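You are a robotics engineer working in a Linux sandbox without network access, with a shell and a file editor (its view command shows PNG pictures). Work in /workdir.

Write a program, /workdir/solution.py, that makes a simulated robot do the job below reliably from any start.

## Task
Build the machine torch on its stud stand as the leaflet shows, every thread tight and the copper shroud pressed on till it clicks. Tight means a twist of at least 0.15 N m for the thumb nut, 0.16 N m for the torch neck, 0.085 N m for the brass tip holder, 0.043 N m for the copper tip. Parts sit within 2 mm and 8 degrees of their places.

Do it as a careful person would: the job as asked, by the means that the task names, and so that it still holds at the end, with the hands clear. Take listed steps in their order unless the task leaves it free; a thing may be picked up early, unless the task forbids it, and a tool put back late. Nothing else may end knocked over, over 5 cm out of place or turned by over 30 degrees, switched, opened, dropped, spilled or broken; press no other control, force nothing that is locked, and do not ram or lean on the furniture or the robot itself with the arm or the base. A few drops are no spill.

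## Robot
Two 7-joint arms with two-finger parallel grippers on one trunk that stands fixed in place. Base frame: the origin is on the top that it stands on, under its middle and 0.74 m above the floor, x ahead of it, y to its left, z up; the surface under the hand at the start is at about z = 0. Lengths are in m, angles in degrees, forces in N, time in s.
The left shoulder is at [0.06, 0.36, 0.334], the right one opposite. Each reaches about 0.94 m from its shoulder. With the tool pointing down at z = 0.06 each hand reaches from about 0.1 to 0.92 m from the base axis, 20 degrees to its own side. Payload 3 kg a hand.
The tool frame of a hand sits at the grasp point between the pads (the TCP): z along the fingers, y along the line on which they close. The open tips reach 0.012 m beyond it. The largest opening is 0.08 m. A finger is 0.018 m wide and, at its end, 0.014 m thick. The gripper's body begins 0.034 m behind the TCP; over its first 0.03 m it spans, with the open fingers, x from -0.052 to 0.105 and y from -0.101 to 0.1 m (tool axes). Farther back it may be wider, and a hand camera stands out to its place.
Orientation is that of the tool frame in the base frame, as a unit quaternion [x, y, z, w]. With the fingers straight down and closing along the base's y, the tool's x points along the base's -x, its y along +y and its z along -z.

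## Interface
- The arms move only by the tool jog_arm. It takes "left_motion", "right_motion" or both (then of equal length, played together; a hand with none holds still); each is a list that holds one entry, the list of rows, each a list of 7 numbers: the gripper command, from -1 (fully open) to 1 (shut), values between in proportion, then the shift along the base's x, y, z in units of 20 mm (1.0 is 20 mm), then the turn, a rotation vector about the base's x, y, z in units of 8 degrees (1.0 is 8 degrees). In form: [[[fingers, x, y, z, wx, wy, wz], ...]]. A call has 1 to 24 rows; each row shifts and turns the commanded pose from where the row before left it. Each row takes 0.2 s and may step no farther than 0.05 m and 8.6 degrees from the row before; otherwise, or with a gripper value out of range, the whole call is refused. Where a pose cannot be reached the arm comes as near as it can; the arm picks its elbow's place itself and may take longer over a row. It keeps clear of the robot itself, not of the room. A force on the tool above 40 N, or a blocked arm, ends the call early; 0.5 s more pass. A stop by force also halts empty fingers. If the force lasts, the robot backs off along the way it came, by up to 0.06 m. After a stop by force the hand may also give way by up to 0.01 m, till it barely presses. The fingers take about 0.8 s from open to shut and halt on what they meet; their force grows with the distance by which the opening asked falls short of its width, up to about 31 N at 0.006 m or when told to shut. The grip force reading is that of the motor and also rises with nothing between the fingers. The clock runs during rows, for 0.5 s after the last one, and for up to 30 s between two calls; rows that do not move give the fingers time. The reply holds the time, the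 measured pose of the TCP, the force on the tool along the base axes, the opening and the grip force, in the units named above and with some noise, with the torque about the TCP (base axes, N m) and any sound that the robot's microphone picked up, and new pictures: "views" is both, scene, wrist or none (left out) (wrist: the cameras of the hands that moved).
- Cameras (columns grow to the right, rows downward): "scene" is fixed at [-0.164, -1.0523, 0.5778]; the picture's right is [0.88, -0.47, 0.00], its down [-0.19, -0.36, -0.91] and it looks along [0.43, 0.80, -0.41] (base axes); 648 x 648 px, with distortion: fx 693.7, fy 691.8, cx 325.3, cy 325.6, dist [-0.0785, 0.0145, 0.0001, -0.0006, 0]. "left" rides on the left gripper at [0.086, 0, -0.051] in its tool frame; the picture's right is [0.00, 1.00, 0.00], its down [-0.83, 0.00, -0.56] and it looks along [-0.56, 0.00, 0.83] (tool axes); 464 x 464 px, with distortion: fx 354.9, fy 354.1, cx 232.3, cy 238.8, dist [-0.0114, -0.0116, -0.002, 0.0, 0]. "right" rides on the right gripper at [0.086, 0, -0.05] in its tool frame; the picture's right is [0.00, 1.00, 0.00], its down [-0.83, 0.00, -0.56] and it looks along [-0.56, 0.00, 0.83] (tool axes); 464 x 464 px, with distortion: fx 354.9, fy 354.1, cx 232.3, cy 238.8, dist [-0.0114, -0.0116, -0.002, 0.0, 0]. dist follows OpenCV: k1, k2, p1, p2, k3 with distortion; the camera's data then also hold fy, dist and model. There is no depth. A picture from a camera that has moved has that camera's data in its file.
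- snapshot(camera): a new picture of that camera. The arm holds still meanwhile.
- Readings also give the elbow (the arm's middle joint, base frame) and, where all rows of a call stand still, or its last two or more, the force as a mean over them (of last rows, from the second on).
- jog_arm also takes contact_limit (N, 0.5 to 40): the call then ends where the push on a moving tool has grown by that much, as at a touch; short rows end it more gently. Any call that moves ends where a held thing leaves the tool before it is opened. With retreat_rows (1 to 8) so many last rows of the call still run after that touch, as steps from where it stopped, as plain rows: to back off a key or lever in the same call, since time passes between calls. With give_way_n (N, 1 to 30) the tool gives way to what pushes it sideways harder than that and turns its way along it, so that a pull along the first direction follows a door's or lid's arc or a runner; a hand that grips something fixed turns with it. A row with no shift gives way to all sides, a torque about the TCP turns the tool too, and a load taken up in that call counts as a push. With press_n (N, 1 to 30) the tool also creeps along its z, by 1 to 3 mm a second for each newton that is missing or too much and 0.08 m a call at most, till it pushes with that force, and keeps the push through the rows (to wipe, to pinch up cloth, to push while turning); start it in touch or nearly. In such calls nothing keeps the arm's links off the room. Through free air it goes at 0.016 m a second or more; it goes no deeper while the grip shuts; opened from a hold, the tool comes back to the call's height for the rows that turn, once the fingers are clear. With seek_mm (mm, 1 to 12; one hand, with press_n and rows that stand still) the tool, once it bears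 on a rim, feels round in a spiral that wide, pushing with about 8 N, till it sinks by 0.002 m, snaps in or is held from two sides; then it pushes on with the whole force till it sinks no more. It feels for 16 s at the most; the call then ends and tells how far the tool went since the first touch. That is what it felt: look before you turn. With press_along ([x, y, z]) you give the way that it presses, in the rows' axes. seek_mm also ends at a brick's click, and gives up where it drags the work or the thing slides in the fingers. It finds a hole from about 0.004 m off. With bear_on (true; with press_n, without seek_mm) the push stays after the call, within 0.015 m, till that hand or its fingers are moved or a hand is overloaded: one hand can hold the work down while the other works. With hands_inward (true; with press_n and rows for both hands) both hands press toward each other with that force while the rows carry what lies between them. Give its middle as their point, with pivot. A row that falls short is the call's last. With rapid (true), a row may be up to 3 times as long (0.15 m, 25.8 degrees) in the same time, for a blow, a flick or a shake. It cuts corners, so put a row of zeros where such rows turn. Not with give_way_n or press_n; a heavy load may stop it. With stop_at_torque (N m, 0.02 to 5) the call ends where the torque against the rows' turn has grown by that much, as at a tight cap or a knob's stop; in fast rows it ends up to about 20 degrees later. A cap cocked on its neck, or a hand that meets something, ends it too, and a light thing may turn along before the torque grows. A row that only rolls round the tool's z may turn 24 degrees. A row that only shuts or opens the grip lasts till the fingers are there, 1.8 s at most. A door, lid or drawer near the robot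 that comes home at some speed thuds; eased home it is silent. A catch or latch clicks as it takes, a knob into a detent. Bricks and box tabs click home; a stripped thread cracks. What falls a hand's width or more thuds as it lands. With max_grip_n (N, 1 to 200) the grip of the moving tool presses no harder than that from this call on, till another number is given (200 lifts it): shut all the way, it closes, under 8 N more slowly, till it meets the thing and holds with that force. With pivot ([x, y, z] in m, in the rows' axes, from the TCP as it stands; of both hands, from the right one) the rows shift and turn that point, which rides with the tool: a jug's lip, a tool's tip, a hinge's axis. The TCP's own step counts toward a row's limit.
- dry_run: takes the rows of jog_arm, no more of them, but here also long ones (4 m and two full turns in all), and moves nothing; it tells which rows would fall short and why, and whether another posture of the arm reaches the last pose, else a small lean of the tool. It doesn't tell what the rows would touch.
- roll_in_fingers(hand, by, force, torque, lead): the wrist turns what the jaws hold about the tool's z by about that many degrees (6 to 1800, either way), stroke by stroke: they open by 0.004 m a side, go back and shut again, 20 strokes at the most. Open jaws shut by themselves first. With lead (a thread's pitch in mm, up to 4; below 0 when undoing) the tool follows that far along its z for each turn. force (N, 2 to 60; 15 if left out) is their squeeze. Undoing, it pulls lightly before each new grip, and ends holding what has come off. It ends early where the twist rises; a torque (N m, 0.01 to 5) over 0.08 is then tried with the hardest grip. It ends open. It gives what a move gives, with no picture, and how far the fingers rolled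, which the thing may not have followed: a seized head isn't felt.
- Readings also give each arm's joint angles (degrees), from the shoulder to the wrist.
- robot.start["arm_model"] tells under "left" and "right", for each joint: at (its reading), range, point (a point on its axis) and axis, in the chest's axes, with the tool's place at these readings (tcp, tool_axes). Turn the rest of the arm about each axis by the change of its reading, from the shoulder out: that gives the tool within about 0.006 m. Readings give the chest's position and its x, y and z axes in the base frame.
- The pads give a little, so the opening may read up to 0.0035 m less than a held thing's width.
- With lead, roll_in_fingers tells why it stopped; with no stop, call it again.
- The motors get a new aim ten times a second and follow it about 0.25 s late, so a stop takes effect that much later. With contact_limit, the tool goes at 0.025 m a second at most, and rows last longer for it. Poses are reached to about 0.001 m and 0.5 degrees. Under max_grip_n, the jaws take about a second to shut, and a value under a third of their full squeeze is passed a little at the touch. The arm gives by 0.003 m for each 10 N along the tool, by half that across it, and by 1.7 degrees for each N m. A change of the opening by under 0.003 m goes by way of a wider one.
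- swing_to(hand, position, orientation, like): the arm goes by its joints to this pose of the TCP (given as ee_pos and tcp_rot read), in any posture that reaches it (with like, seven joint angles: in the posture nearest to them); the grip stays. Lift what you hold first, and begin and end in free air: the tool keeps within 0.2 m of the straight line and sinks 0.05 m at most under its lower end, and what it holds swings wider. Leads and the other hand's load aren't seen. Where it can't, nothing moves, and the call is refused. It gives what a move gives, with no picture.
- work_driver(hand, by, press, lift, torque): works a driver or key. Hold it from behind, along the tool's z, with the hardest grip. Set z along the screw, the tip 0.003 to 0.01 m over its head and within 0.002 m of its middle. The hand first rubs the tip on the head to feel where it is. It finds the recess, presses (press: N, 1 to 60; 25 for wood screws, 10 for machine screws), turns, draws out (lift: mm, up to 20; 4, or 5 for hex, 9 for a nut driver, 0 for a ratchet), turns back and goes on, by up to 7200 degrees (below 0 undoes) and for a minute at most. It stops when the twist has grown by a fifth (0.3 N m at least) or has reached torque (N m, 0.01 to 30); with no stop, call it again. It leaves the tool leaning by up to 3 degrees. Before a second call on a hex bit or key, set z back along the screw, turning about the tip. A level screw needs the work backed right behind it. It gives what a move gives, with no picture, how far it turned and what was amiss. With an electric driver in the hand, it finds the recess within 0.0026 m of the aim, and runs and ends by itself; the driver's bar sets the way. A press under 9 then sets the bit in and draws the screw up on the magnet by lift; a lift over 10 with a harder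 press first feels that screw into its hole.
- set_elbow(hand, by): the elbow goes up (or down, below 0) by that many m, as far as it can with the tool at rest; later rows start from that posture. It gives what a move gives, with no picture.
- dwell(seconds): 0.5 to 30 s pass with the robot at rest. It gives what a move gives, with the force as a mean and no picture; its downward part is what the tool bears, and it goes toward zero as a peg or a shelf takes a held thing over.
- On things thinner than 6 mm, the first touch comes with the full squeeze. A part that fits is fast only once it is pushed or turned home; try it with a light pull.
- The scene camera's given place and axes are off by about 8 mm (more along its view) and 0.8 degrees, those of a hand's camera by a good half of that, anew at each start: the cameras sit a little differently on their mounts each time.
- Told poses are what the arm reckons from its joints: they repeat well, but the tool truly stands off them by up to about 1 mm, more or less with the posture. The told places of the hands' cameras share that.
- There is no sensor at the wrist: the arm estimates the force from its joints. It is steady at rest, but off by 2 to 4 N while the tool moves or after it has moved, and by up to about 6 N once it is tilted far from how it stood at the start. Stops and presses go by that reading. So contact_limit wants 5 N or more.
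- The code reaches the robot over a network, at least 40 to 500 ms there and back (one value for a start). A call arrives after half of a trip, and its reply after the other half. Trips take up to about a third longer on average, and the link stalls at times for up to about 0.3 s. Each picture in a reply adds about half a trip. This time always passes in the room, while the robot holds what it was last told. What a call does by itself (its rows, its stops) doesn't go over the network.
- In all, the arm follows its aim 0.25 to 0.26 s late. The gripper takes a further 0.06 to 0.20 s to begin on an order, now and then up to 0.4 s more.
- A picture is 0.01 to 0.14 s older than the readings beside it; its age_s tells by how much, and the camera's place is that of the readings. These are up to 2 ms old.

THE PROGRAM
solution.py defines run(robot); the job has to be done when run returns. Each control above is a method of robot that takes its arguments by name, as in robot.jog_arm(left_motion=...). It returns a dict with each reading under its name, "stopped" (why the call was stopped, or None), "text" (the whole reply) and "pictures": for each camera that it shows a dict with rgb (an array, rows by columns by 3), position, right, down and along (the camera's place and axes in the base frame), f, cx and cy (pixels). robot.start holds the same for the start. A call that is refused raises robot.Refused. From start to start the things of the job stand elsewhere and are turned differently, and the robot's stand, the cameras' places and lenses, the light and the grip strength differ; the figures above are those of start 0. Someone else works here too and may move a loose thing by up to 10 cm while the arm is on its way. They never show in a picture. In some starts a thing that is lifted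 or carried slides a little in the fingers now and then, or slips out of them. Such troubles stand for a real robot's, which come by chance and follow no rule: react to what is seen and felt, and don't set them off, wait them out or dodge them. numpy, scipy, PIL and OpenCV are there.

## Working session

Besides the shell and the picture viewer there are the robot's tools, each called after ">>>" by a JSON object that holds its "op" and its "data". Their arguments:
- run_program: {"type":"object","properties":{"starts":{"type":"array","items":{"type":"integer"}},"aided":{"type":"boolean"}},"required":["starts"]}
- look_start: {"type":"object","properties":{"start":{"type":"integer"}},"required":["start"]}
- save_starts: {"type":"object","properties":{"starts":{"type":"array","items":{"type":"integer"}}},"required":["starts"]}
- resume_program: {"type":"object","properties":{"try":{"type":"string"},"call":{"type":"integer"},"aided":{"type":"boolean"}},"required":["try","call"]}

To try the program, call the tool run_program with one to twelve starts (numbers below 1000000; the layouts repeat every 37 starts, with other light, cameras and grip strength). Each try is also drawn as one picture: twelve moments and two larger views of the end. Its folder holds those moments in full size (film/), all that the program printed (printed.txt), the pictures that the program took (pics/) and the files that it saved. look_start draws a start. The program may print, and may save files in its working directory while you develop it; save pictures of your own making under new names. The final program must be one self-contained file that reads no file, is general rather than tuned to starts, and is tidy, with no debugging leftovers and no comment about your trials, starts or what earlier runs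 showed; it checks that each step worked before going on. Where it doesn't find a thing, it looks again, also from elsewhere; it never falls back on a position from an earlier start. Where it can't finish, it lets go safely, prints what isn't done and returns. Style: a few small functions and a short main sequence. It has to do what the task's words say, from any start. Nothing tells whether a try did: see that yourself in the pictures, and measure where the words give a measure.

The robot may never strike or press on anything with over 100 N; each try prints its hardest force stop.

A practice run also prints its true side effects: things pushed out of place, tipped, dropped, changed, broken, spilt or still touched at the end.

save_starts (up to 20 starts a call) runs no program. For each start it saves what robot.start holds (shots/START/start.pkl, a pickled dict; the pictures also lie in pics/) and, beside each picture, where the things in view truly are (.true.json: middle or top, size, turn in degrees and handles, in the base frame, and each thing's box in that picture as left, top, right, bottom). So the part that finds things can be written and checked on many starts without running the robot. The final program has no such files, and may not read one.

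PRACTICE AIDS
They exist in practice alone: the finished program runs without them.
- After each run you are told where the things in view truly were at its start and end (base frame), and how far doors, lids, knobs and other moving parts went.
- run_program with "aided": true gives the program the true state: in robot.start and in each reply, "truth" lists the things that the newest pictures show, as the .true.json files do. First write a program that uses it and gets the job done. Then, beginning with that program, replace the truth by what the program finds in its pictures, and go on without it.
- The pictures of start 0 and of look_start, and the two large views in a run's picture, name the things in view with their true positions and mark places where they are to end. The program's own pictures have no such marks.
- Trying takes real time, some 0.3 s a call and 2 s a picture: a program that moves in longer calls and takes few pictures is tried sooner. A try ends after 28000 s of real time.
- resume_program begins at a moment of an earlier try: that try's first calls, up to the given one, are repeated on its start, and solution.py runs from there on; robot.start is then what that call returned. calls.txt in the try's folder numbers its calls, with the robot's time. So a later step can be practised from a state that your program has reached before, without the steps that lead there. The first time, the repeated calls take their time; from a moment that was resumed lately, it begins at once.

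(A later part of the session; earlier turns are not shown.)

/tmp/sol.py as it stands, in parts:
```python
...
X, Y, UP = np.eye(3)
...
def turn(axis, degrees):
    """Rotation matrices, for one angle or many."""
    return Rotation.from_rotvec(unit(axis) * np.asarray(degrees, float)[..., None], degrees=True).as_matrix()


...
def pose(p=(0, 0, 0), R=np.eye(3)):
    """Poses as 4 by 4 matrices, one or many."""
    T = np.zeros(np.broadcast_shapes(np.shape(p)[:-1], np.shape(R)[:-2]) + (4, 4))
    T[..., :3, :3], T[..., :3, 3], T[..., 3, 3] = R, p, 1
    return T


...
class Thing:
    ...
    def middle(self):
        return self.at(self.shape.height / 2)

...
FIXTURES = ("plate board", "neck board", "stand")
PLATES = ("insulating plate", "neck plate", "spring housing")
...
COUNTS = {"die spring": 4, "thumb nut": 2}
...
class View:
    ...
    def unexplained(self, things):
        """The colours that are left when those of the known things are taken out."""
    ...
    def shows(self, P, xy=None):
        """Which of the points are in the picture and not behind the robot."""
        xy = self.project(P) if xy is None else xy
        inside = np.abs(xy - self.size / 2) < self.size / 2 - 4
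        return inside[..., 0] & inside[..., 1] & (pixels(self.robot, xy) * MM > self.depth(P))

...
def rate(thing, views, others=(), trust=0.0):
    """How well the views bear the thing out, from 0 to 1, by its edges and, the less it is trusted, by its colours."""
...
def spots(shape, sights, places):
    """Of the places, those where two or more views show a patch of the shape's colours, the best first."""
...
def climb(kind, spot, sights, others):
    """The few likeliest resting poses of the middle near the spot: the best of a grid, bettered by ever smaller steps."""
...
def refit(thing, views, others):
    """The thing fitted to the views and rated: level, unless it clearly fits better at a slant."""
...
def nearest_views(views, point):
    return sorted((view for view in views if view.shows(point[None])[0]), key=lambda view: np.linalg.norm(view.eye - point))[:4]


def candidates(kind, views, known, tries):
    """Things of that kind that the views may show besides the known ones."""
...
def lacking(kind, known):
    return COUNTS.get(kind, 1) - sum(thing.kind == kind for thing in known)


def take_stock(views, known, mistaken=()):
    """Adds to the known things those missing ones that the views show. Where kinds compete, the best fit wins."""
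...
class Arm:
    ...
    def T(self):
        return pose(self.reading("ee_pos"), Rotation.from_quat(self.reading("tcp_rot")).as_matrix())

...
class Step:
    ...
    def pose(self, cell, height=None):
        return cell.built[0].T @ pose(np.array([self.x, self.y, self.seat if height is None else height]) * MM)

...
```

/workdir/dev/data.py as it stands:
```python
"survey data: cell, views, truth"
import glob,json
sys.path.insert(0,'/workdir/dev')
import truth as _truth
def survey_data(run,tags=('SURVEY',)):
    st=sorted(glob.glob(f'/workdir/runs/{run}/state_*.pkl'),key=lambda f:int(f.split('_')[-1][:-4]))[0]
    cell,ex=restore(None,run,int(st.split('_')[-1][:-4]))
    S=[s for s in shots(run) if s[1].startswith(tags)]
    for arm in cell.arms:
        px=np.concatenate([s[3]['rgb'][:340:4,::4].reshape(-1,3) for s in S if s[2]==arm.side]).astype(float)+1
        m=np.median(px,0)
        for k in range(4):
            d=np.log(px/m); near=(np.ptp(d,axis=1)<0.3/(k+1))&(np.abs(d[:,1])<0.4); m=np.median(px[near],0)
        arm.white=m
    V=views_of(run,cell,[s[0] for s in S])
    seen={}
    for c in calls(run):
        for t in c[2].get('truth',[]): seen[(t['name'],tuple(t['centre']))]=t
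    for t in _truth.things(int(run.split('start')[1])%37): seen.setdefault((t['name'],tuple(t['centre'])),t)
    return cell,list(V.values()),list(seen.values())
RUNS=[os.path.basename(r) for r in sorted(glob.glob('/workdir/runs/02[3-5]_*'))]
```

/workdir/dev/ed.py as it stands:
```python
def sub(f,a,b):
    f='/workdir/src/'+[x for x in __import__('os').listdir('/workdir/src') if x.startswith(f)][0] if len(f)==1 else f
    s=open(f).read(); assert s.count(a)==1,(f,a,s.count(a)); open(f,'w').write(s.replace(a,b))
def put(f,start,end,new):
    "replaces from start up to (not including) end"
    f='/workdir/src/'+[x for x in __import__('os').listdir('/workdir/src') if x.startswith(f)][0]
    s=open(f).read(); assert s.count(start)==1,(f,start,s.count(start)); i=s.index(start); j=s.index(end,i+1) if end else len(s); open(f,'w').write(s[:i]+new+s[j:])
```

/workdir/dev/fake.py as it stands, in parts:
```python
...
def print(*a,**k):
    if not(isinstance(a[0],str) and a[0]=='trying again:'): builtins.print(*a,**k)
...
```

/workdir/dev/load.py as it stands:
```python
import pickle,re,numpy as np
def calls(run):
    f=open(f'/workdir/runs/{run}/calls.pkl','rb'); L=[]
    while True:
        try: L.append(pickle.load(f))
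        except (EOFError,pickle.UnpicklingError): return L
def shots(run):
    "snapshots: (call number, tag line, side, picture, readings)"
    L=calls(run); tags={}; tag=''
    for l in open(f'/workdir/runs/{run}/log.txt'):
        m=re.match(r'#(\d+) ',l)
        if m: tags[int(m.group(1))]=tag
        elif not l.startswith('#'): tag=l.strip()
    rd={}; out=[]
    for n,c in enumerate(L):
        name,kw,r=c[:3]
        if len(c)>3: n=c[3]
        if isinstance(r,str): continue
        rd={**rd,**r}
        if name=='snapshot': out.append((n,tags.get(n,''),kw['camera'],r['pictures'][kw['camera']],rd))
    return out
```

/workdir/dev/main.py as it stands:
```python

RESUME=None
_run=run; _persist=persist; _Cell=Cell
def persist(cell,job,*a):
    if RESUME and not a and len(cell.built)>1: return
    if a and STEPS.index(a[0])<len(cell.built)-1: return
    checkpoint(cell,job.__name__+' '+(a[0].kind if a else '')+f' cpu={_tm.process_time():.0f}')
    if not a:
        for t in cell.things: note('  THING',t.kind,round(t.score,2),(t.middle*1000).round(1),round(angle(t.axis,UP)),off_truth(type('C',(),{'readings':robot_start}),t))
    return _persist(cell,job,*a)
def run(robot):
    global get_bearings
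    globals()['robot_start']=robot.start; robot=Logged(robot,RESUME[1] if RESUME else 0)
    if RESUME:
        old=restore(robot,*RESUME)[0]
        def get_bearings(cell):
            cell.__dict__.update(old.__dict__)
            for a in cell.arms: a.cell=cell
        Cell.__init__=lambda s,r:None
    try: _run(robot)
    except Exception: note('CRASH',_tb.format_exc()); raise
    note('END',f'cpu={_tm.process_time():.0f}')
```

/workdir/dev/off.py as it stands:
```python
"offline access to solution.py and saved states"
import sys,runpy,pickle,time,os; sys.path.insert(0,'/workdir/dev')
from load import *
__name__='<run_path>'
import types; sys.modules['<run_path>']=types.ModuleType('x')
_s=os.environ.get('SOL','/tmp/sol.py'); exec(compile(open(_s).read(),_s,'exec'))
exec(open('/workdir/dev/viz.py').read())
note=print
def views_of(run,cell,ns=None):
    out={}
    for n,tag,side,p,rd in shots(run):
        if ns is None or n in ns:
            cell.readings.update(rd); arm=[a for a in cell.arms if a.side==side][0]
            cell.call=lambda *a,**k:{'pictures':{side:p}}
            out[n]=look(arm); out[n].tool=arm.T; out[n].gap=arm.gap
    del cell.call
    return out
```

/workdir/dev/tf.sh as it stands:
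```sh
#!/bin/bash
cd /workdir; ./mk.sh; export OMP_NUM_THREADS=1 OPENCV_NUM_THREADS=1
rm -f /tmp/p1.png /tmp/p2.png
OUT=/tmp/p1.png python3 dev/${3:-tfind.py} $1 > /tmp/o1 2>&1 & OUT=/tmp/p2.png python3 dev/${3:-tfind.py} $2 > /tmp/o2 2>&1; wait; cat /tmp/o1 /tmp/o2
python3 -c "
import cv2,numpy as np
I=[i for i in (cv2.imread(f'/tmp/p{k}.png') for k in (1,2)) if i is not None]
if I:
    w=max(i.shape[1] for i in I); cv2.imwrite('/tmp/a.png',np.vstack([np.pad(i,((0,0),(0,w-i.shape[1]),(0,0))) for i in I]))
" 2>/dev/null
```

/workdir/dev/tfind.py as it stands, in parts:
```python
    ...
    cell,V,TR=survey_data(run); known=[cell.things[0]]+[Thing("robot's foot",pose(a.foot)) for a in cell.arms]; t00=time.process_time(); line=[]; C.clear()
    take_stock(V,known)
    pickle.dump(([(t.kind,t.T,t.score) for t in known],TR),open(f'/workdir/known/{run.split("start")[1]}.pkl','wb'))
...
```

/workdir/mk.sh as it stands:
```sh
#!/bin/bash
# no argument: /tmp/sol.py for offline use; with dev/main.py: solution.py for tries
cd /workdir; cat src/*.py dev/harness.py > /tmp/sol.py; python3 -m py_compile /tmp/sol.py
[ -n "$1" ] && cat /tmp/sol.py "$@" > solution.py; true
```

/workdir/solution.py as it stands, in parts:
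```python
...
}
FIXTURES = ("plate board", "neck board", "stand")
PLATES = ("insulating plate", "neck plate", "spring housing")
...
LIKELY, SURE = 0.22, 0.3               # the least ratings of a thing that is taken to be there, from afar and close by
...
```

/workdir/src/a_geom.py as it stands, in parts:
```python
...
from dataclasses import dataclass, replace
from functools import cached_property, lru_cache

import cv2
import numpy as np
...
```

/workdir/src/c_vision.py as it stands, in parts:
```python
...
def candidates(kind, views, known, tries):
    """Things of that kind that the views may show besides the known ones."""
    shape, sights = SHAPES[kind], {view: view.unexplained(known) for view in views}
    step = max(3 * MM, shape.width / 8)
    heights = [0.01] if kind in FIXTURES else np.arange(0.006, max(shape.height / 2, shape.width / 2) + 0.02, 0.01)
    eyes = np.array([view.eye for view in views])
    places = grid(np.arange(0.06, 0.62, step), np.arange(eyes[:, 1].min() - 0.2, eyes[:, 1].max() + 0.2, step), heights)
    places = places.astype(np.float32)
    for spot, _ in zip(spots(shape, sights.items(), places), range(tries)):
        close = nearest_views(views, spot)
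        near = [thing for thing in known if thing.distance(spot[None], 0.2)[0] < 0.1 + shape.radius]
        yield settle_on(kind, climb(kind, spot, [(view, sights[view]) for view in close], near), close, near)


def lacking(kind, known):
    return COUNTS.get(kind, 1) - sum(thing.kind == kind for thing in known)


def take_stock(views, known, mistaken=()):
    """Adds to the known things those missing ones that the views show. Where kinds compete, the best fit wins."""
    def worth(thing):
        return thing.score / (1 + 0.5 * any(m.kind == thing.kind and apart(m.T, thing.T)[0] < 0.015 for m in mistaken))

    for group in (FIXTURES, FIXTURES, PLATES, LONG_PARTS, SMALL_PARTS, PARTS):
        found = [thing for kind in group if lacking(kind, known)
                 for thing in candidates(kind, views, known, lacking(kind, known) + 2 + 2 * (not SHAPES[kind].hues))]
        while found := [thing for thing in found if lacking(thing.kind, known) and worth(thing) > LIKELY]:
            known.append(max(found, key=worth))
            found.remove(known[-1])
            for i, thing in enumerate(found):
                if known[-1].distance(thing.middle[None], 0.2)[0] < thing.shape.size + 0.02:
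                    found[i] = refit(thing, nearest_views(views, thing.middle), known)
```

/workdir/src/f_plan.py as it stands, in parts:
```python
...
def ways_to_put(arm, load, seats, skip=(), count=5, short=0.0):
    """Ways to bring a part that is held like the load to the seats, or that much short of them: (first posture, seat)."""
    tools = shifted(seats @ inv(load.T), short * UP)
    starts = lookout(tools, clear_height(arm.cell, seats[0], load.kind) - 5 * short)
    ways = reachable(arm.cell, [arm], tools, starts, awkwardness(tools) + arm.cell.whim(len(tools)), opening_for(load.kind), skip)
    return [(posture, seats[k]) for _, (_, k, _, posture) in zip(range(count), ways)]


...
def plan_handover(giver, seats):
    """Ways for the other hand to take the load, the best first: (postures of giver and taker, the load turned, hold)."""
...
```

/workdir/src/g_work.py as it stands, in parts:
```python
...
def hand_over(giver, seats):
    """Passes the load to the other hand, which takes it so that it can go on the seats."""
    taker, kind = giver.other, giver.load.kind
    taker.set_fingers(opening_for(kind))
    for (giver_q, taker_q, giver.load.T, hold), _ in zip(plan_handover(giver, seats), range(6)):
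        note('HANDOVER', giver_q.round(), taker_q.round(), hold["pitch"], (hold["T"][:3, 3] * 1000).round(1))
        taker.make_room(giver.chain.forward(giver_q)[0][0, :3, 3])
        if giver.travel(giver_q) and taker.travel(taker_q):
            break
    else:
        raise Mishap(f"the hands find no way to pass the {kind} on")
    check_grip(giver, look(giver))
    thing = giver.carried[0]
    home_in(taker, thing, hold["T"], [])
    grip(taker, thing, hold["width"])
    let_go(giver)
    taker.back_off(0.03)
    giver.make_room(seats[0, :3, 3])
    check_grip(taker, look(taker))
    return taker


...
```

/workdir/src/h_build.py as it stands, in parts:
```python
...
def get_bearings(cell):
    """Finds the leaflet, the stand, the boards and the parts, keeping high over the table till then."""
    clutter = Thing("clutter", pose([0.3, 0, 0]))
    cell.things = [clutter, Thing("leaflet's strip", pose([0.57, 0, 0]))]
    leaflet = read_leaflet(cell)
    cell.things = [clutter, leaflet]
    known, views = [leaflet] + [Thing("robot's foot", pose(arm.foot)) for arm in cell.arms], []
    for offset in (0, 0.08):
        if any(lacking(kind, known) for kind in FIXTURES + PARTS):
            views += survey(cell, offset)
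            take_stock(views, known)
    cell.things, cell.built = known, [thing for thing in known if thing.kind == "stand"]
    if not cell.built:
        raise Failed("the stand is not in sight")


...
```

View /tmp/p1.png

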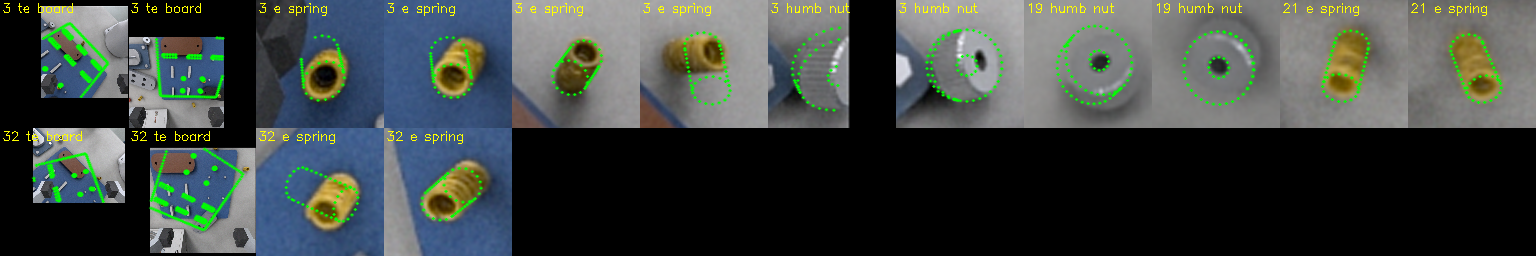

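```bash
cd /workdir; cp /tmp/p1.png /tmp/p1_first.png; timeout 570 dev/tf.sh 0,1,2,4,5,6,7,8,10,12,13,14,16 17,18,22,24,25,26,27,29,30,31,33,35,36
```

```text
0 29s board 83 board 85 stand 94 plate 65 plate 55 housi 79 shrou 57 neck 51 ring 79 sprin 59 57 52 51 tip 68 holde 53 nut 50 45 diffu 73
1 28s board 77 board 104 stand 113 plate 71 plate 76 housi 81 shrou 77 neck 48 ring 82 sprin 63 61 59 47 tip 60 holde 68 nut 57 53 diffu 49
10 29s board 82 board 100 stand 100 plate 66 plate 68 housi 78 shrou 63 neck 42 ring 63 sprin 68 62 62 48 tip 50 holde 58 nut 41 41 diffu 59
2 33s board 64 board 92 stand 87 plate 61 plate 42 housi 55 shrou 60 neck 52 ring 58 sprin 56 49 40 39 tip 46 holde 51 nut 52 35 !!d=1 t14/0 diffu 59
4 29s board 54 board 98 stand 100 plate 61 plate 53 housi 76 shrou 66 neck 56 ring 66 sprin 60 55 49 48 tip 68 holde 67 nut 37 34 diffu 62
5 28s board 46 board 96 stand 91 plate 62 plate 57 housi 59 shrou 59 neck 41 ring 55 sprin 56 43 38 31 tip 41 holde 60 nut 42 35 !!d=2 t15/0 diffu 39
6 35s board 52 board 94 stand 80 plate 42 plate 51 housi 42 shrou 38 neck 66 ring 59 sprin 49 41 38 !!d=4 t22/0 32 tip 57 holde 60 nut 43 35 diffu 83
7 29s board 55 board 86 stand 106 plate 67 plate 72 housi 80 shrou 71 neck 62 ring 78 sprin 64 60 56 54 tip 57 holde 67 nut 41 39 diffu 59
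8 31s board 80 board 92 stand 92 plate 56 plate 49 housi 55 shrou 68 neck 51 ring 75 sprin 53 45 43 40 tip 62 holde 78 nut 61 33 diffu 44
12 27s board 87 board 114 stand 107 plate 72 plate 70 housi 72 shrou 71 neck 49 ring 66 sprin 67 66 57 52 tip 53 holde 73 nut 77 49 diffu 63
13 30s board 66 board 89 stand 88 plate 56 plate 58 housi 63 shrou 58 neck 54 ring 55 sprin 46 43 40 38 tip 45 holde 58 nut 77 37 diffu 67
14 26s board 58 board 109 stand 103 plate 69 plate 68 housi 84 shrou 62 neck 45 ring 62 sprin 64 60 58 48 tip 63 holde 60 nut 68 52 diffu 53
16 30s board 81 board 83 stand 104 plate 67 plate 61 housi 63 shrou 78 neck 67 ring 63 sprin 65 63 56 54 tip 42 holde 55 nut 53 46 diffu 58
17 31s board 79 board 90 stand 105 plate 63 plate 71 housi 66 shrou 70 neck 63 ring 75 sprin 66 54 53 46 tip 66 holde 70 nut 48 36 diffu 80
26 28s board 60 board 68 stand 98 plate 58 plate 72 housi 55 shrou 73 neck 64 ring 83 sprin 68 51 50 42 tip 60 holde 77 nut 66 54 diffu 79
27 34s board 57 board 93 stand 88 plate 76 plate 47 housi 75 shrou 69 neck 69 ring 69 sprin 56 52 51 45 tip 47 holde 64 nut 71 47 diffu 58
29 30s board 24 !!d=0 t0/0 board 106 stand 111 plate 72 plate 68 housi 80 shrou 74 neck 72 ring 83 sprin 62 50 48 46 tip 60 holde 63 nut 62 38 diffu 64
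18 28s board 42 board 84 stand 81 plate 52 plate 54 housi 82 shrou 65 neck 56 ring 69 sprin 79 55 51 45 tip 40 holde 63 nut 42 41 diffu 60
22 29s board 67 board 110 stand 108 plate 74 plate 59 housi 72 shrou 65 neck 56 ring 75 sprin 60 50 49 51 tip 75 holde 69 nut 48 37 diffu 90
24 34s board 66 board 99 stand 106 plate 70 plate 70 housi 75 shrou 88 neck 68 ring 83 sprin 57 56 55 46 tip 68 holde 76 nut 59 56 diffu 78
25 29s board 23 !!d=42 t0/0 board 111 stand 95 plate 74 plate 69 housi 74 shrou 75 neck 75 ring 76 sprin 55 55 50 41 tip 64 holde 76 nut 51 35 diffu 86
30 35s board 86 board 82 stand 81 plate 71 plate 54 housi 68 shrou 41 neck 64 ring 62 sprin 69 57 56 53 tip 55 holde 54 nut 48 47 diffu 55
31 32s board 67 board 98 stand 104 plate 73 plate 64 housi 66 shrou 75 neck 55 ring 64 sprin 61 61 48 37 tip 54 holde 75 nut 47 37 diffu 73
33 27s board 64 board 104 stand 103 plate 64 plate 73 housi 78 shrou 61 neck 63 ring 68 sprin 66 62 55 57 tip 64 holde 69 nut 44 35 diffu 68
35 33s board 72 board 99 stand 103 plate 71 plate 51 housi 54 shrou 80 neck 43 ring 70 sprin 58 57 48 44 tip 33 holde 73 nut 71 45 diffu 57
36 28s board 76 board 110 stand 102 plate 63 plate 67 housi 61 shrou 61 neck 74 ring 53 sprin 63 49 47 42 tip 68 holde 59 nut 49 46 diffu 51
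```

```bash
cd /workdir; export OMP_NUM_THREADS=1; cat > /tmp/d3.py <<'E'
exec(open('/workdir/dev/off.py').read()); exec(open('/workdir/dev/data.py').read())
def note(*a): pass
for run in [r for r in RUNS if r.split('start')[1] in sys.argv[1].split(',')]:
    cell,V,TR=survey_data(run); K,_=pickle.load(open(f'/workdir/known/{run.split("start")[1]}.pkl','rb')); K=[Thing(*k) for k in K]
    known=[t for t in K if t.kind in('leaflet',"robot's foot",'stand','neck board')]
    tr=[x for x in TR if x['name'].endswith('plate board')][0]; b=[t for t in K if t.kind=='plate board'][0]
    print(run,tr['centre'],tr['yaw'],'found',b.middle.round(3),round(math.degrees(math.atan2(b.T[1,0],b.T[0,0]))),round(b.score,2))
    close=nearest_views(V,np.array(tr['centre']))
    for y in (0,90,180,270):
        t=refit(Thing('plate board',pose([*tr['centre'][:2],0],turn(UP,tr['yaw']+y))),close,known); print('  ',y,t.middle.round(3),round(math.degrees(math.atan2(t.T[1,0],t.T[0,0]))),round(t.score,2),round(1.4*rate(t,close,[k for k in K if k is not b]),2),round(1.4*rate(t,V,known),2))
    for c in candidates('plate board',V,known,6): print('  cand',c.middle.round(3),round(math.degrees(math.atan2(c.T[1,0],c.T[0,0]))),round(c.score,2))
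    sights={v:v.unexplained(known) for v in V}
    spot=np.array(tr['centre'])+[0.03,0.03,0]
    for views in (nearest_views(V,spot),[v for v in V if v.shows(spot[None])[0]]):
        print('  climb',len(views),[(T[:2,3].round(3).tolist(),round(math.degrees(math.atan2(T[1,0],T[0,0])))) for T in climb('plate board',spot,[(v,sights[v]) for v in views],known)])
E
python3 /tmp/d3.py 3,25 > /tmp/o1 & python3 /tmp/d3.py 29,32; wait; cat /tmp/o1
```

```text
023_start3 [0.343, 0.269, 0.013] -90.0 found [0.314 0.253 0.012] 178 0.21
   0 [0.342 0.268 0.012] -90 0.7 0.88 0.72
   90 [0.34  0.268 0.012] -1 0.13 0.14 0.12
   180 [0.342 0.268 0.012] 90 0.27 0.32 0.33
   270 [0.343 0.268 0.013] 179 0.12 0.14 0.13
  cand [0.33  0.253 0.012] -1 0.19
  cand [0.339 0.209 0.012] -84 0.18
  cand [0.342 0.268 0.012] -90 0.71
  cand [0.342 0.217 0.013] -90 0.32
  cand [0.364 0.303 0.013] -55 0.18
  cand [0.342 0.268 0.012] -90 0.78
  climb 3 [([0.341, 0.267], -91), ([0.323, 0.264], -38), ([0.348, 0.27], -81), ([0.329, 0.283], -37)]
  climb 3 [([0.341, 0.267], -91), ([0.323, 0.264], -38), ([0.348, 0.27], -81), ([0.329, 0.283], -37)]
025_start25 [0.293, 0.169, 0.013] -90.0 found [0.33  0.189 0.012] 0 0.23
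   0 [0.292 0.169 0.012] -90 0.84 1.01 0.81
   90 [0.291 0.169 0.013] -1 0.1 0.11 0.09
   180 [0.293 0.169 0.012] 90 0.28 0.32 0.31
   270 [0.293 0.169 0.013] 180 0.09 0.1 0.08
  cand [0.33  0.189 0.012] 0 0.22
  cand [0.292 0.169 0.012] -90 0.85
  cand [0.292 0.169 0.012] -90 0.77
  cand [0.297 0.111 0.012] -84 0.18
  cand [0.256 0.156 0.012] 180 0.2
  cand [0.292 0.169 0.012] -90 0.84
  climb 4 [([0.336, 0.185], -5), ([0.287, 0.148], -61), ([0.33, 0.192], 2), ([0.305, 0.153], -41)]
  climb 5 [([0.291, 0.17], -92), ([0.311, 0.16], -117), ([0.304, 0.201], 122), ([0.288, 0.15], -56)]Traceback (most recent call last):
  File "/tmp/d3.py", line 6, in <module>
    tr=[x for x in TR if x['name'].endswith('plate board')][0]; b=[t for t in K if t.kind=='plate board'][0]
       ~~~~~~~~~~~~~~~~~~~~~~~~~~~~~~~~~~~~~~~~~~~~~~~~~~~~^^^
IndexError: list index out of range
```

```bash
cd /workdir; cat > /tmp/e8.py <<'E'
exec(open('/workdir/dev/ed.py').read())
put('c','def lacking','def take_stock','''def lacking(kind, known):
    return COUNTS.get(kind, 1) - sum(thing.kind == kind for thing in known)


def add_fixtures(views, known):
    """Adds to the known things the boards and the stand, where they are missing and the views show them."""
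    for least in (0.5, 0.3):
        for kind in (kind for kind in FIXTURES[::-1] if lacking(kind, known)):
            known += [*islice((thing for thing in candidates(kind, views, known, 10) if thing.score > least), 1)]


''')
sub('c','for group in (FIXTURES, FIXTURES, PLATES,','for group in (PLATES,')
sub('c','"""Adds to the known things those missing ones that','"""Adds to the known things those missing parts that')
sub('a','from functools import cached_property, lru_cache\n','from functools import cached_property, lru_cache\nfrom itertools import islice\n')
sub('h','''            take_stock(views, known)''','''            add_fixtures(views, known)
            take_stock(views, known)''')
sub('c','for spot, _ in zip(spots(shape, sights.items(), places), range(tries)):','for spot in islice(spots(shape, sights.items(), places), tries):')
sub('f','''    return [(posture, seats[k]) for _, (_, k, _, posture) in zip(range(count), ways)]''','''    return [(posture, seats[k]) for _, k, _, posture in islice(ways, count)]''')
sub('g','for (giver_q, taker_q, giver.load.T, hold), _ in zip(plan_handover(giver, seats), range(6)):','for giver_q, taker_q, giver.load.T, hold in islice(plan_handover(giver, seats), 6):')
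sub('dev/tfind.py','    take_stock(V,known)','    add_fixtures(V,known); take_stock(V,known)')
E
python3 /tmp/e8.py; timeout 570 dev/tf.sh 3,25,29,32,18,5,6,23,15 4,7,14,26,27,34,13,2,0 | cut -c1-200
```

```text
3 30s board 71 board 85 stand 100 plate 74 plate 75 housi 79 shrou 72 neck 51 ring 73 sprin 60 51 51 49 tip 44 holde 65 nut 76 31 !!d=2 t17/43 diffu 59
5 30s board 52 board 86 stand 91 plate 63 plate 57 housi 59 shrou 58 neck 41 ring 56 sprin 57 43 38 31 tip 45 holde 60 nut 42 35 !!d=2 t15/0 diffu 39
6 26s board 52 board 91 stand 80 plate 42 plate 51 housi 42 shrou 38 neck 66 ring 59 sprin 49 41 38 !!d=4 t22/0 32 tip 57 holde 60 nut 43 35 diffu 83
23 38s board 50 board 109 stand 110 plate 68 plate 48 housi 83 shrou 76 neck 61 ring 71 sprin 65 65 59 53 tip 78 holde 66 nut 65 48 diffu 74
29 22s board 55 board 104 stand 111 plate 76 plate 69 housi 80 shrou 75 neck 73 ring 83 sprin 60 50 48 46 tip 60 holde 63 nut 62 38 diffu 64
15 20s board 58 board 84 stand 100 plate 67 plate 66 housi 71 shrou 49 neck 47 ring !!MISSING1 sprin 56 50 46 37 tip 49 holde 70 nut 59 53 diffu 72
18 28s board 56 board 81 stand 80 plate 55 plate 55 housi 82 shrou 65 neck 54 ring 69 sprin 74 55 51 45 tip 40 holde 63 nut 42 41 diffu 61
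25 23s board 85 board 111 stand 95 plate 68 plate 69 housi 74 shrou 75 neck 77 ring 76 sprin 58 55 48 41 tip 64 holde 76 nut 51 35 diffu 86
32 25s board 73 board 101 stand 107 plate 75 plate 71 housi 59 shrou 75 neck 63 ring 77 sprin 64 64 58 54 tip 75 holde 64 nut 70 45 diffu 67
0 21s board 83 board 77 stand 94 plate 65 plate 55 housi 79 shrou 57 neck 51 ring 80 sprin 59 57 52 51 tip 68 holde 53 nut 51 45 diffu 74
2 23s board 63 board 92 stand 87 plate 60 plate 42 housi 55 shrou 60 neck 51 ring 58 sprin 56 51 40 39 tip 46 holde 51 nut 52 35 !!d=1 t14/0 diffu 59
4 22s board 58 board 96 stand 100 plate 59 plate 53 housi 76 shrou 66 neck 56 ring 66 sprin 61 55 49 48 tip 68 holde 68 nut 37 34 diffu 62
7 22s board 54 board 88 stand 106 plate 66 plate 72 housi 80 shrou 71 neck 65 ring 78 sprin 64 60 56 54 tip 57 holde 67 nut 41 39 diffu 59
13 19s board 67 board 89 stand 81 plate 56 plate 58 housi 63 shrou 58 neck 54 ring 55 sprin 46 43 40 38 tip 45 holde 58 nut 77 37 diffu 66
14 18s board 63 board 100 stand 104 plate 70 plate 69 housi 84 shrou 62 neck 45 ring 65 sprin 64 59 58 48 tip 67 holde 60 nut 68 52 diffu 53
26 19s board 61 board 78 stand 98 plate 58 plate 72 housi 55 shrou 73 neck 64 ring 83 sprin 67 51 50 42 tip 60 holde 77 nut 68 54 diffu 79
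27 31s board 57 board 93 stand 88 plate 69 plate 47 housi 75 shrou 69 neck 68 ring 69 sprin 56 52 51 45 tip 48 holde 64 nut 71 47 diffu 58
34 22s board 61 board 100 stand 91 plate 69 plate 61 housi 67 shrou 44 neck 39 ring 69 sprin 60 53 48 40 tip 53 holde 43 nut !!MISSING1 44 diffu 50
```

```bash
cd /workdir; cat > /tmp/e9.py <<'E'
exec(open('/workdir/dev/ed.py').read())
put('c','def add_fixtures','def take_stock','''def add_fixtures(views, known):
    """Adds to the known things the stand and the boards, where they are missing and the views show them."""
    for kind in (kind for kind in FIXTURES if lacking(kind, known)):
        best = Thing(kind, pose())
        for thing in candidates(kind, views, known, 10):
            best = max(best, thing, key=lambda option: option.score)
            if best.score > 0.5:
                break
        known += [best] * (best.score > SURE)


''')
sub('c','known += [best] * (best.score > SURE)','if best.score > SURE:\n            known.append(best)')
sub('b','FIXTURES = ("plate board", "neck board", "stand")','FIXTURES = ("stand", "neck board", "plate board")')
E
python3 /tmp/e9.py; timeout 200 dev/tf.sh 3 25 | cut -c1-200; ./mk.sh dev/main.py; cp -r src src_old4; python3 -m pyflakes solution.py 2>/dev/null | head
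```

```text
3 33s board 71 board 85 stand 100 plate 74 plate 75 housi 79 shrou 72 neck 51 ring 73 sprin 60 51 51 49 tip 44 holde 65 nut 76 31 !!d=2 t17/43 diffu 59
25 27s board 85 board 111 stand 95 plate 68 plate 69 housi 74 shrou 75 neck 77 ring 76 sprin 58 55 48 41 tip 64 holde 76 nut 51 35 diffu 86
```

>>> {"op": "run_program", "data": {"starts": [37,76,48,82], "aided": true}}

```text
start 37: the program ran to its end; ended at 3246 s after 1995 calls; force stops 0; side effects: none; picture: runs/029_start37/film.png
truly, at the start (base frame, m): insulating plate middle [0.251, 0.047, 0.023], turned -93.0 degrees; spring housing middle [0.167, -0.118, 0.008], turned 91.0 degrees; die spring middle [0.241, 0.251, 0.006], turned -4.0 degrees; die spring middle [0.322, -0.132, 0.02], turned -14.0 degrees; die spring middle [0.383, 0.202, 0.024], turned 79.0 degrees; die spring middle [0.311, 0.112, 0.024], turned -133.0 degrees; neck plate middle [0.379, -0.196, 0.023], turned 5.0 degrees; insulator ring middle [0.376, -0.459, 0.017], turned 168.0 degrees; gas diffuser middle [0.375, -0.409, 0.022], turned 121.0 degrees; thumb nut middle [0.247, -0.368, 0.02], turned 139.0 degrees; thumb nut middle [0.167, -0.348, 0.008], turned -74.0 degrees; torch neck middle [0.317, -0.339, 0.055], turned -141.0 degrees; brass tip holder middle [0.297, -0.474, 0.024], turned 15.0 degrees; copper tip middle [0.207, -0.424, 0.015], turned -42.0 degrees; copper shroud middle [0.234, -0.253, 0.029], turned 169.0 degrees; leaflet middle [0.595, -0.105, 0.133], turned -85.0 degrees
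truly, at the end (base frame, m): insulating plate middle [0.29, -0.179, 0.026], turned 90.0 degrees; spring housing middle [0.291, -0.179, 0.038], turned -90.0 degrees; neck plate middle [0.29, -0.18, 0.065], turned 90.0 degrees; thumb nut middle [0.29, -0.228, 0.075], turned 34.0 degrees; thumb nut middle [0.29, -0.132, 0.075], turned -39.0 degrees; torch neck middle [0.29, -0.18, 0.115], turned -81.0 degrees; copper tip middle [0.29, -0.18, 0.181], turned -21.0 degrees; copper shroud middle [0.29, -0.18, 0.169], turned -142.0 degrees
trying again: the right hand is held up
trying again: the left hand is held up
trying again: the right hand is held up
trying again: the torch neck has shifted in the fingers
trying again: the insulating plate does not go on
trying again: the left hand is held up
trying again: the left hand is held up
trying again: the left hand is held up
trying again: the left hand is held up
trying again: the left hand is held up
trying again: the left hand is held up
trying again: the hand finds no way to the copper shroud
the torch is built

start 76: the program ran to its end; ended at 2282 s after 1359 calls; force stops 1, the hardest at 40 N; side effects: none; picture: runs/029_start76/film.png
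truly, at the start (base frame, m): insulating plate middle [0.237, 0.12, 0.023], turned -94.0 degrees; spring housing middle [0.322, 0.031, 0.019], turned 83.0 degrees; die spring middle [0.235, 0.215, 0.024], turned -21.0 degrees; die spring middle [0.171, 0.091, 0.012], turned 69.0 degrees; die spring middle [0.199, -0.034, 0.012], turned 64.0 degrees; die spring middle [0.419, 0.128, 0.024], turned -98.0 degrees; neck plate middle [0.456, 0.224, 0.026], turned -30.0 degrees; insulator ring middle [0.479, -0.416, 0.005], turned -9.0 degrees; gas diffuser middle [0.295, -0.202, 0.018], turned -21.0 degrees; thumb nut middle [0.376, -0.475, 0.008], turned -153.0 degrees; thumb nut middle [0.313, -0.437, 0.02], turned 95.0 degrees; torch neck middle [0.321, -0.395, 0.055], turned -77.0 degrees; brass tip holder middle [0.296, -0.344, 0.024], turned -64.0 degrees; copper tip middle [0.365, -0.137, 0.015], turned -106.0 degrees; copper shroud middle [0.177, -0.324, 0.029], turned -128.0 degrees; blue neck board middle [0.335, -0.349, 0.011], turned -90.0 degrees
truly, at the end (base frame, m): insulating plate middle [0.29, -0.131, 0.026], turned -90.0 degrees; spring housing middle [0.29, -0.131, 0.038], turned 90.0 degrees; neck plate middle [0.29, -0.129, 0.065], turned 90.0 degrees; thumb nut middle [0.29, -0.082, 0.075], turned -115.0 degrees; thumb nut middle [0.29, -0.178, 0.075], turned -130.0 degrees; torch neck middle [0.29, -0.129, 0.115], turned 70.0 degrees; copper tip middle [0.29, -0.129, 0.181], turned -175.0 degrees; copper shroud middle [0.29, -0.129, 0.169], turned 180.0 degrees
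trying again: the insulating plate slipped out of the fingers
trying again: the left hand is held up
trying again: the left hand is held up
trying again: the left hand is held up
trying again: the left hand is held up
trying again: the left hand is held up
trying again: the left hand is held up
the torch is built

start 48: the program ran to its end; ended at 578 s after 209 calls; force stops 0; side effects: none; picture: runs/029_start48/film.png
truly, at the start (base frame, m): insulating plate middle [0.26, 0.015, 0.023], turned -90.0 degrees; spring housing middle [0.491, 0.122, 0.008], turned 86.0 degrees; die spring middle [0.414, 0.081, 0.024], turned 29.0 degrees; die spring middle [0.394, 0.263, 0.012], turned -126.0 degrees; die spring middle [0.317, 0.221, 0.012], turned -14.0 degrees; neck plate middle [0.405, -0.046, 0.026], turned 140.0 degrees; insulator ring middle [0.156, -0.106, 0.005], turned 168.0 degrees; gas diffuser middle [0.228, -0.155, 0.01], turned -168.0 degrees; thumb nut middle [0.407, -0.267, 0.008], turned -4.0 degrees; thumb nut middle [0.402, -0.464, 0.02], turned 127.0 degrees; torch neck middle [0.256, -0.435, 0.055], turned -93.0 degrees; brass tip holder middle [0.222, -0.265, 0.012], turned 8.0 degrees; copper tip middle [0.294, -0.085, 0.005], turned -60.0 degrees; copper shroud middle [0.398, -0.191, 0.029], turned -89.0 degrees; leaflet middle [0.616, -0.265, 0.133], turned -89.0 degrees; blue plate board middle [0.342, 0.069, 0.013], turned -90.0 degrees
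truly, at the end (base frame, m): insulating plate middle [0.26, 0.015, 0.023], turned -90.0 degrees; spring housing middle [0.491, 0.122, 0.008], turned 86.0 degrees; die spring middle [0.414, 0.081, 0.024], turned 29.0 degrees; die spring middle [0.394, 0.263, 0.012], turned -126.0 degrees; neck plate middle [0.405, -0.046, 0.026], turned 140.0 degrees; insulator ring middle [0.156, -0.106, 0.005], turned 168.0 degrees; gas diffuser middle [0.228, -0.155, 0.01], turned -168.0 degrees; thumb nut middle [0.407, -0.267, 0.008], turned -4.0 degrees; thumb nut middle [0.402, -0.464, 0.02], turned 127.0 degrees; torch neck middle [0.256, -0.435, 0.055], turned -93.0 degrees; brass tip holder middle [0.443, -0.227, 0.012], turned 150.0 degrees; copper tip middle [0.294, -0.085, 0.005], turned -60.0 degrees; copper shroud middle [0.398, -0.191, 0.029], turned -89.0 degrees
trying again: the hands have no room for the copper tip
trying again: the hands have no room for the copper tip
trying again: the hands have no room for the copper tip
trying again: the hands have no room for the copper tip
trying again: the hands have no room for the copper tip
trying again: the hands have no room for the copper tip
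trying again: the hands have no room for the copper tip
trying again: the hands have no room for the copper tip
trying again: the hands have no room for the copper tip
trying again: the hands have no room for the copper tip
trying again: the hands have no room for the copper tip
trying again: the hands have no room for the copper tip
stopped: too many mishaps. Not done: insulating plate, spring housing, die spring, die spring, die spring, die spring, neck plate, thumb nut, thumb nut, torch neck, insulator ring, brass tip holder, gas diffuser, copper tip, copper shroud

start 82: the program ran to its end; ended at 1267 s after 796 calls; force stops 0; side effects: none; picture: runs/029_start82/film.png
truly, at the start (base frame, m): insulating plate middle [0.26, 0.115, 0.023], turned -90.0 degrees; spring housing middle [0.358, -0.064, 0.012], turned 84.0 degrees; die spring middle [0.21, 0.063, 0.012], turned -167.0 degrees; die spring middle [0.181, 0.212, 0.012], turned -131.0 degrees; die spring middle [0.382, 0.316, 0.012], turned 13.0 degrees; die spring middle [0.498, 0.195, 0.012], turned -103.0 degrees; neck plate middle [0.238, 0.317, 0.019], turned 16.0 degrees; insulator ring middle [0.225, -0.021, 0.005], turned 86.0 degrees; gas diffuser middle [0.298, -0.421, 0.01], turned 10.0 degrees; thumb nut middle [0.38, -0.23, 0.02], turned 35.0 degrees; thumb nut middle [0.302, -0.185, 0.011], turned 177.0 degrees; torch neck middle [0.377, -0.45, 0.043], turned -85.0 degrees; brass tip holder middle [0.176, -0.248, 0.012], turned -102.0 degrees; copper tip middle [0.242, -0.151, 0.015], turned 63.0 degrees; copper shroud middle [0.427, -0.227, 0.041], turned 78.0 degrees; leaflet middle [0.613, -0.151, 0.133], turned -91.0 degrees
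truly, at the end (base frame, m): insulating plate middle [0.29, -0.079, 0.026], turned 90.0 degrees; spring housing middle [0.29, -0.079, 0.038], turned 90.0 degrees; neck plate middle [0.29, -0.08, 0.065], turned -91.0 degrees; insulator ring middle [0.225, -0.021, 0.005], turned 86.0 degrees; gas diffuser middle [0.298, -0.421, 0.01], turned 10.0 degrees; thumb nut middle [0.29, -0.128, 0.075], turned 70.0 degrees; thumb nut middle [0.29, -0.032, 0.076], turned -155.0 degrees; torch neck middle [0.377, -0.45, 0.043], turned -85.0 degrees; brass tip holder middle [0.176, -0.248, 0.012], turned -102.0 degrees; copper tip middle [0.242, -0.151, 0.015], turned 63.0 degrees; copper shroud middle [0.427, -0.227, 0.041], turned 78.0 degrees
trying again: the left hand is held up
trying again: the thumb nut is not in its place
stopped: no thumb nut is in sight. Not done: thumb nut, torch neck, insulator ring, brass tip holder, gas diffuser, copper tip, copper shroud
```

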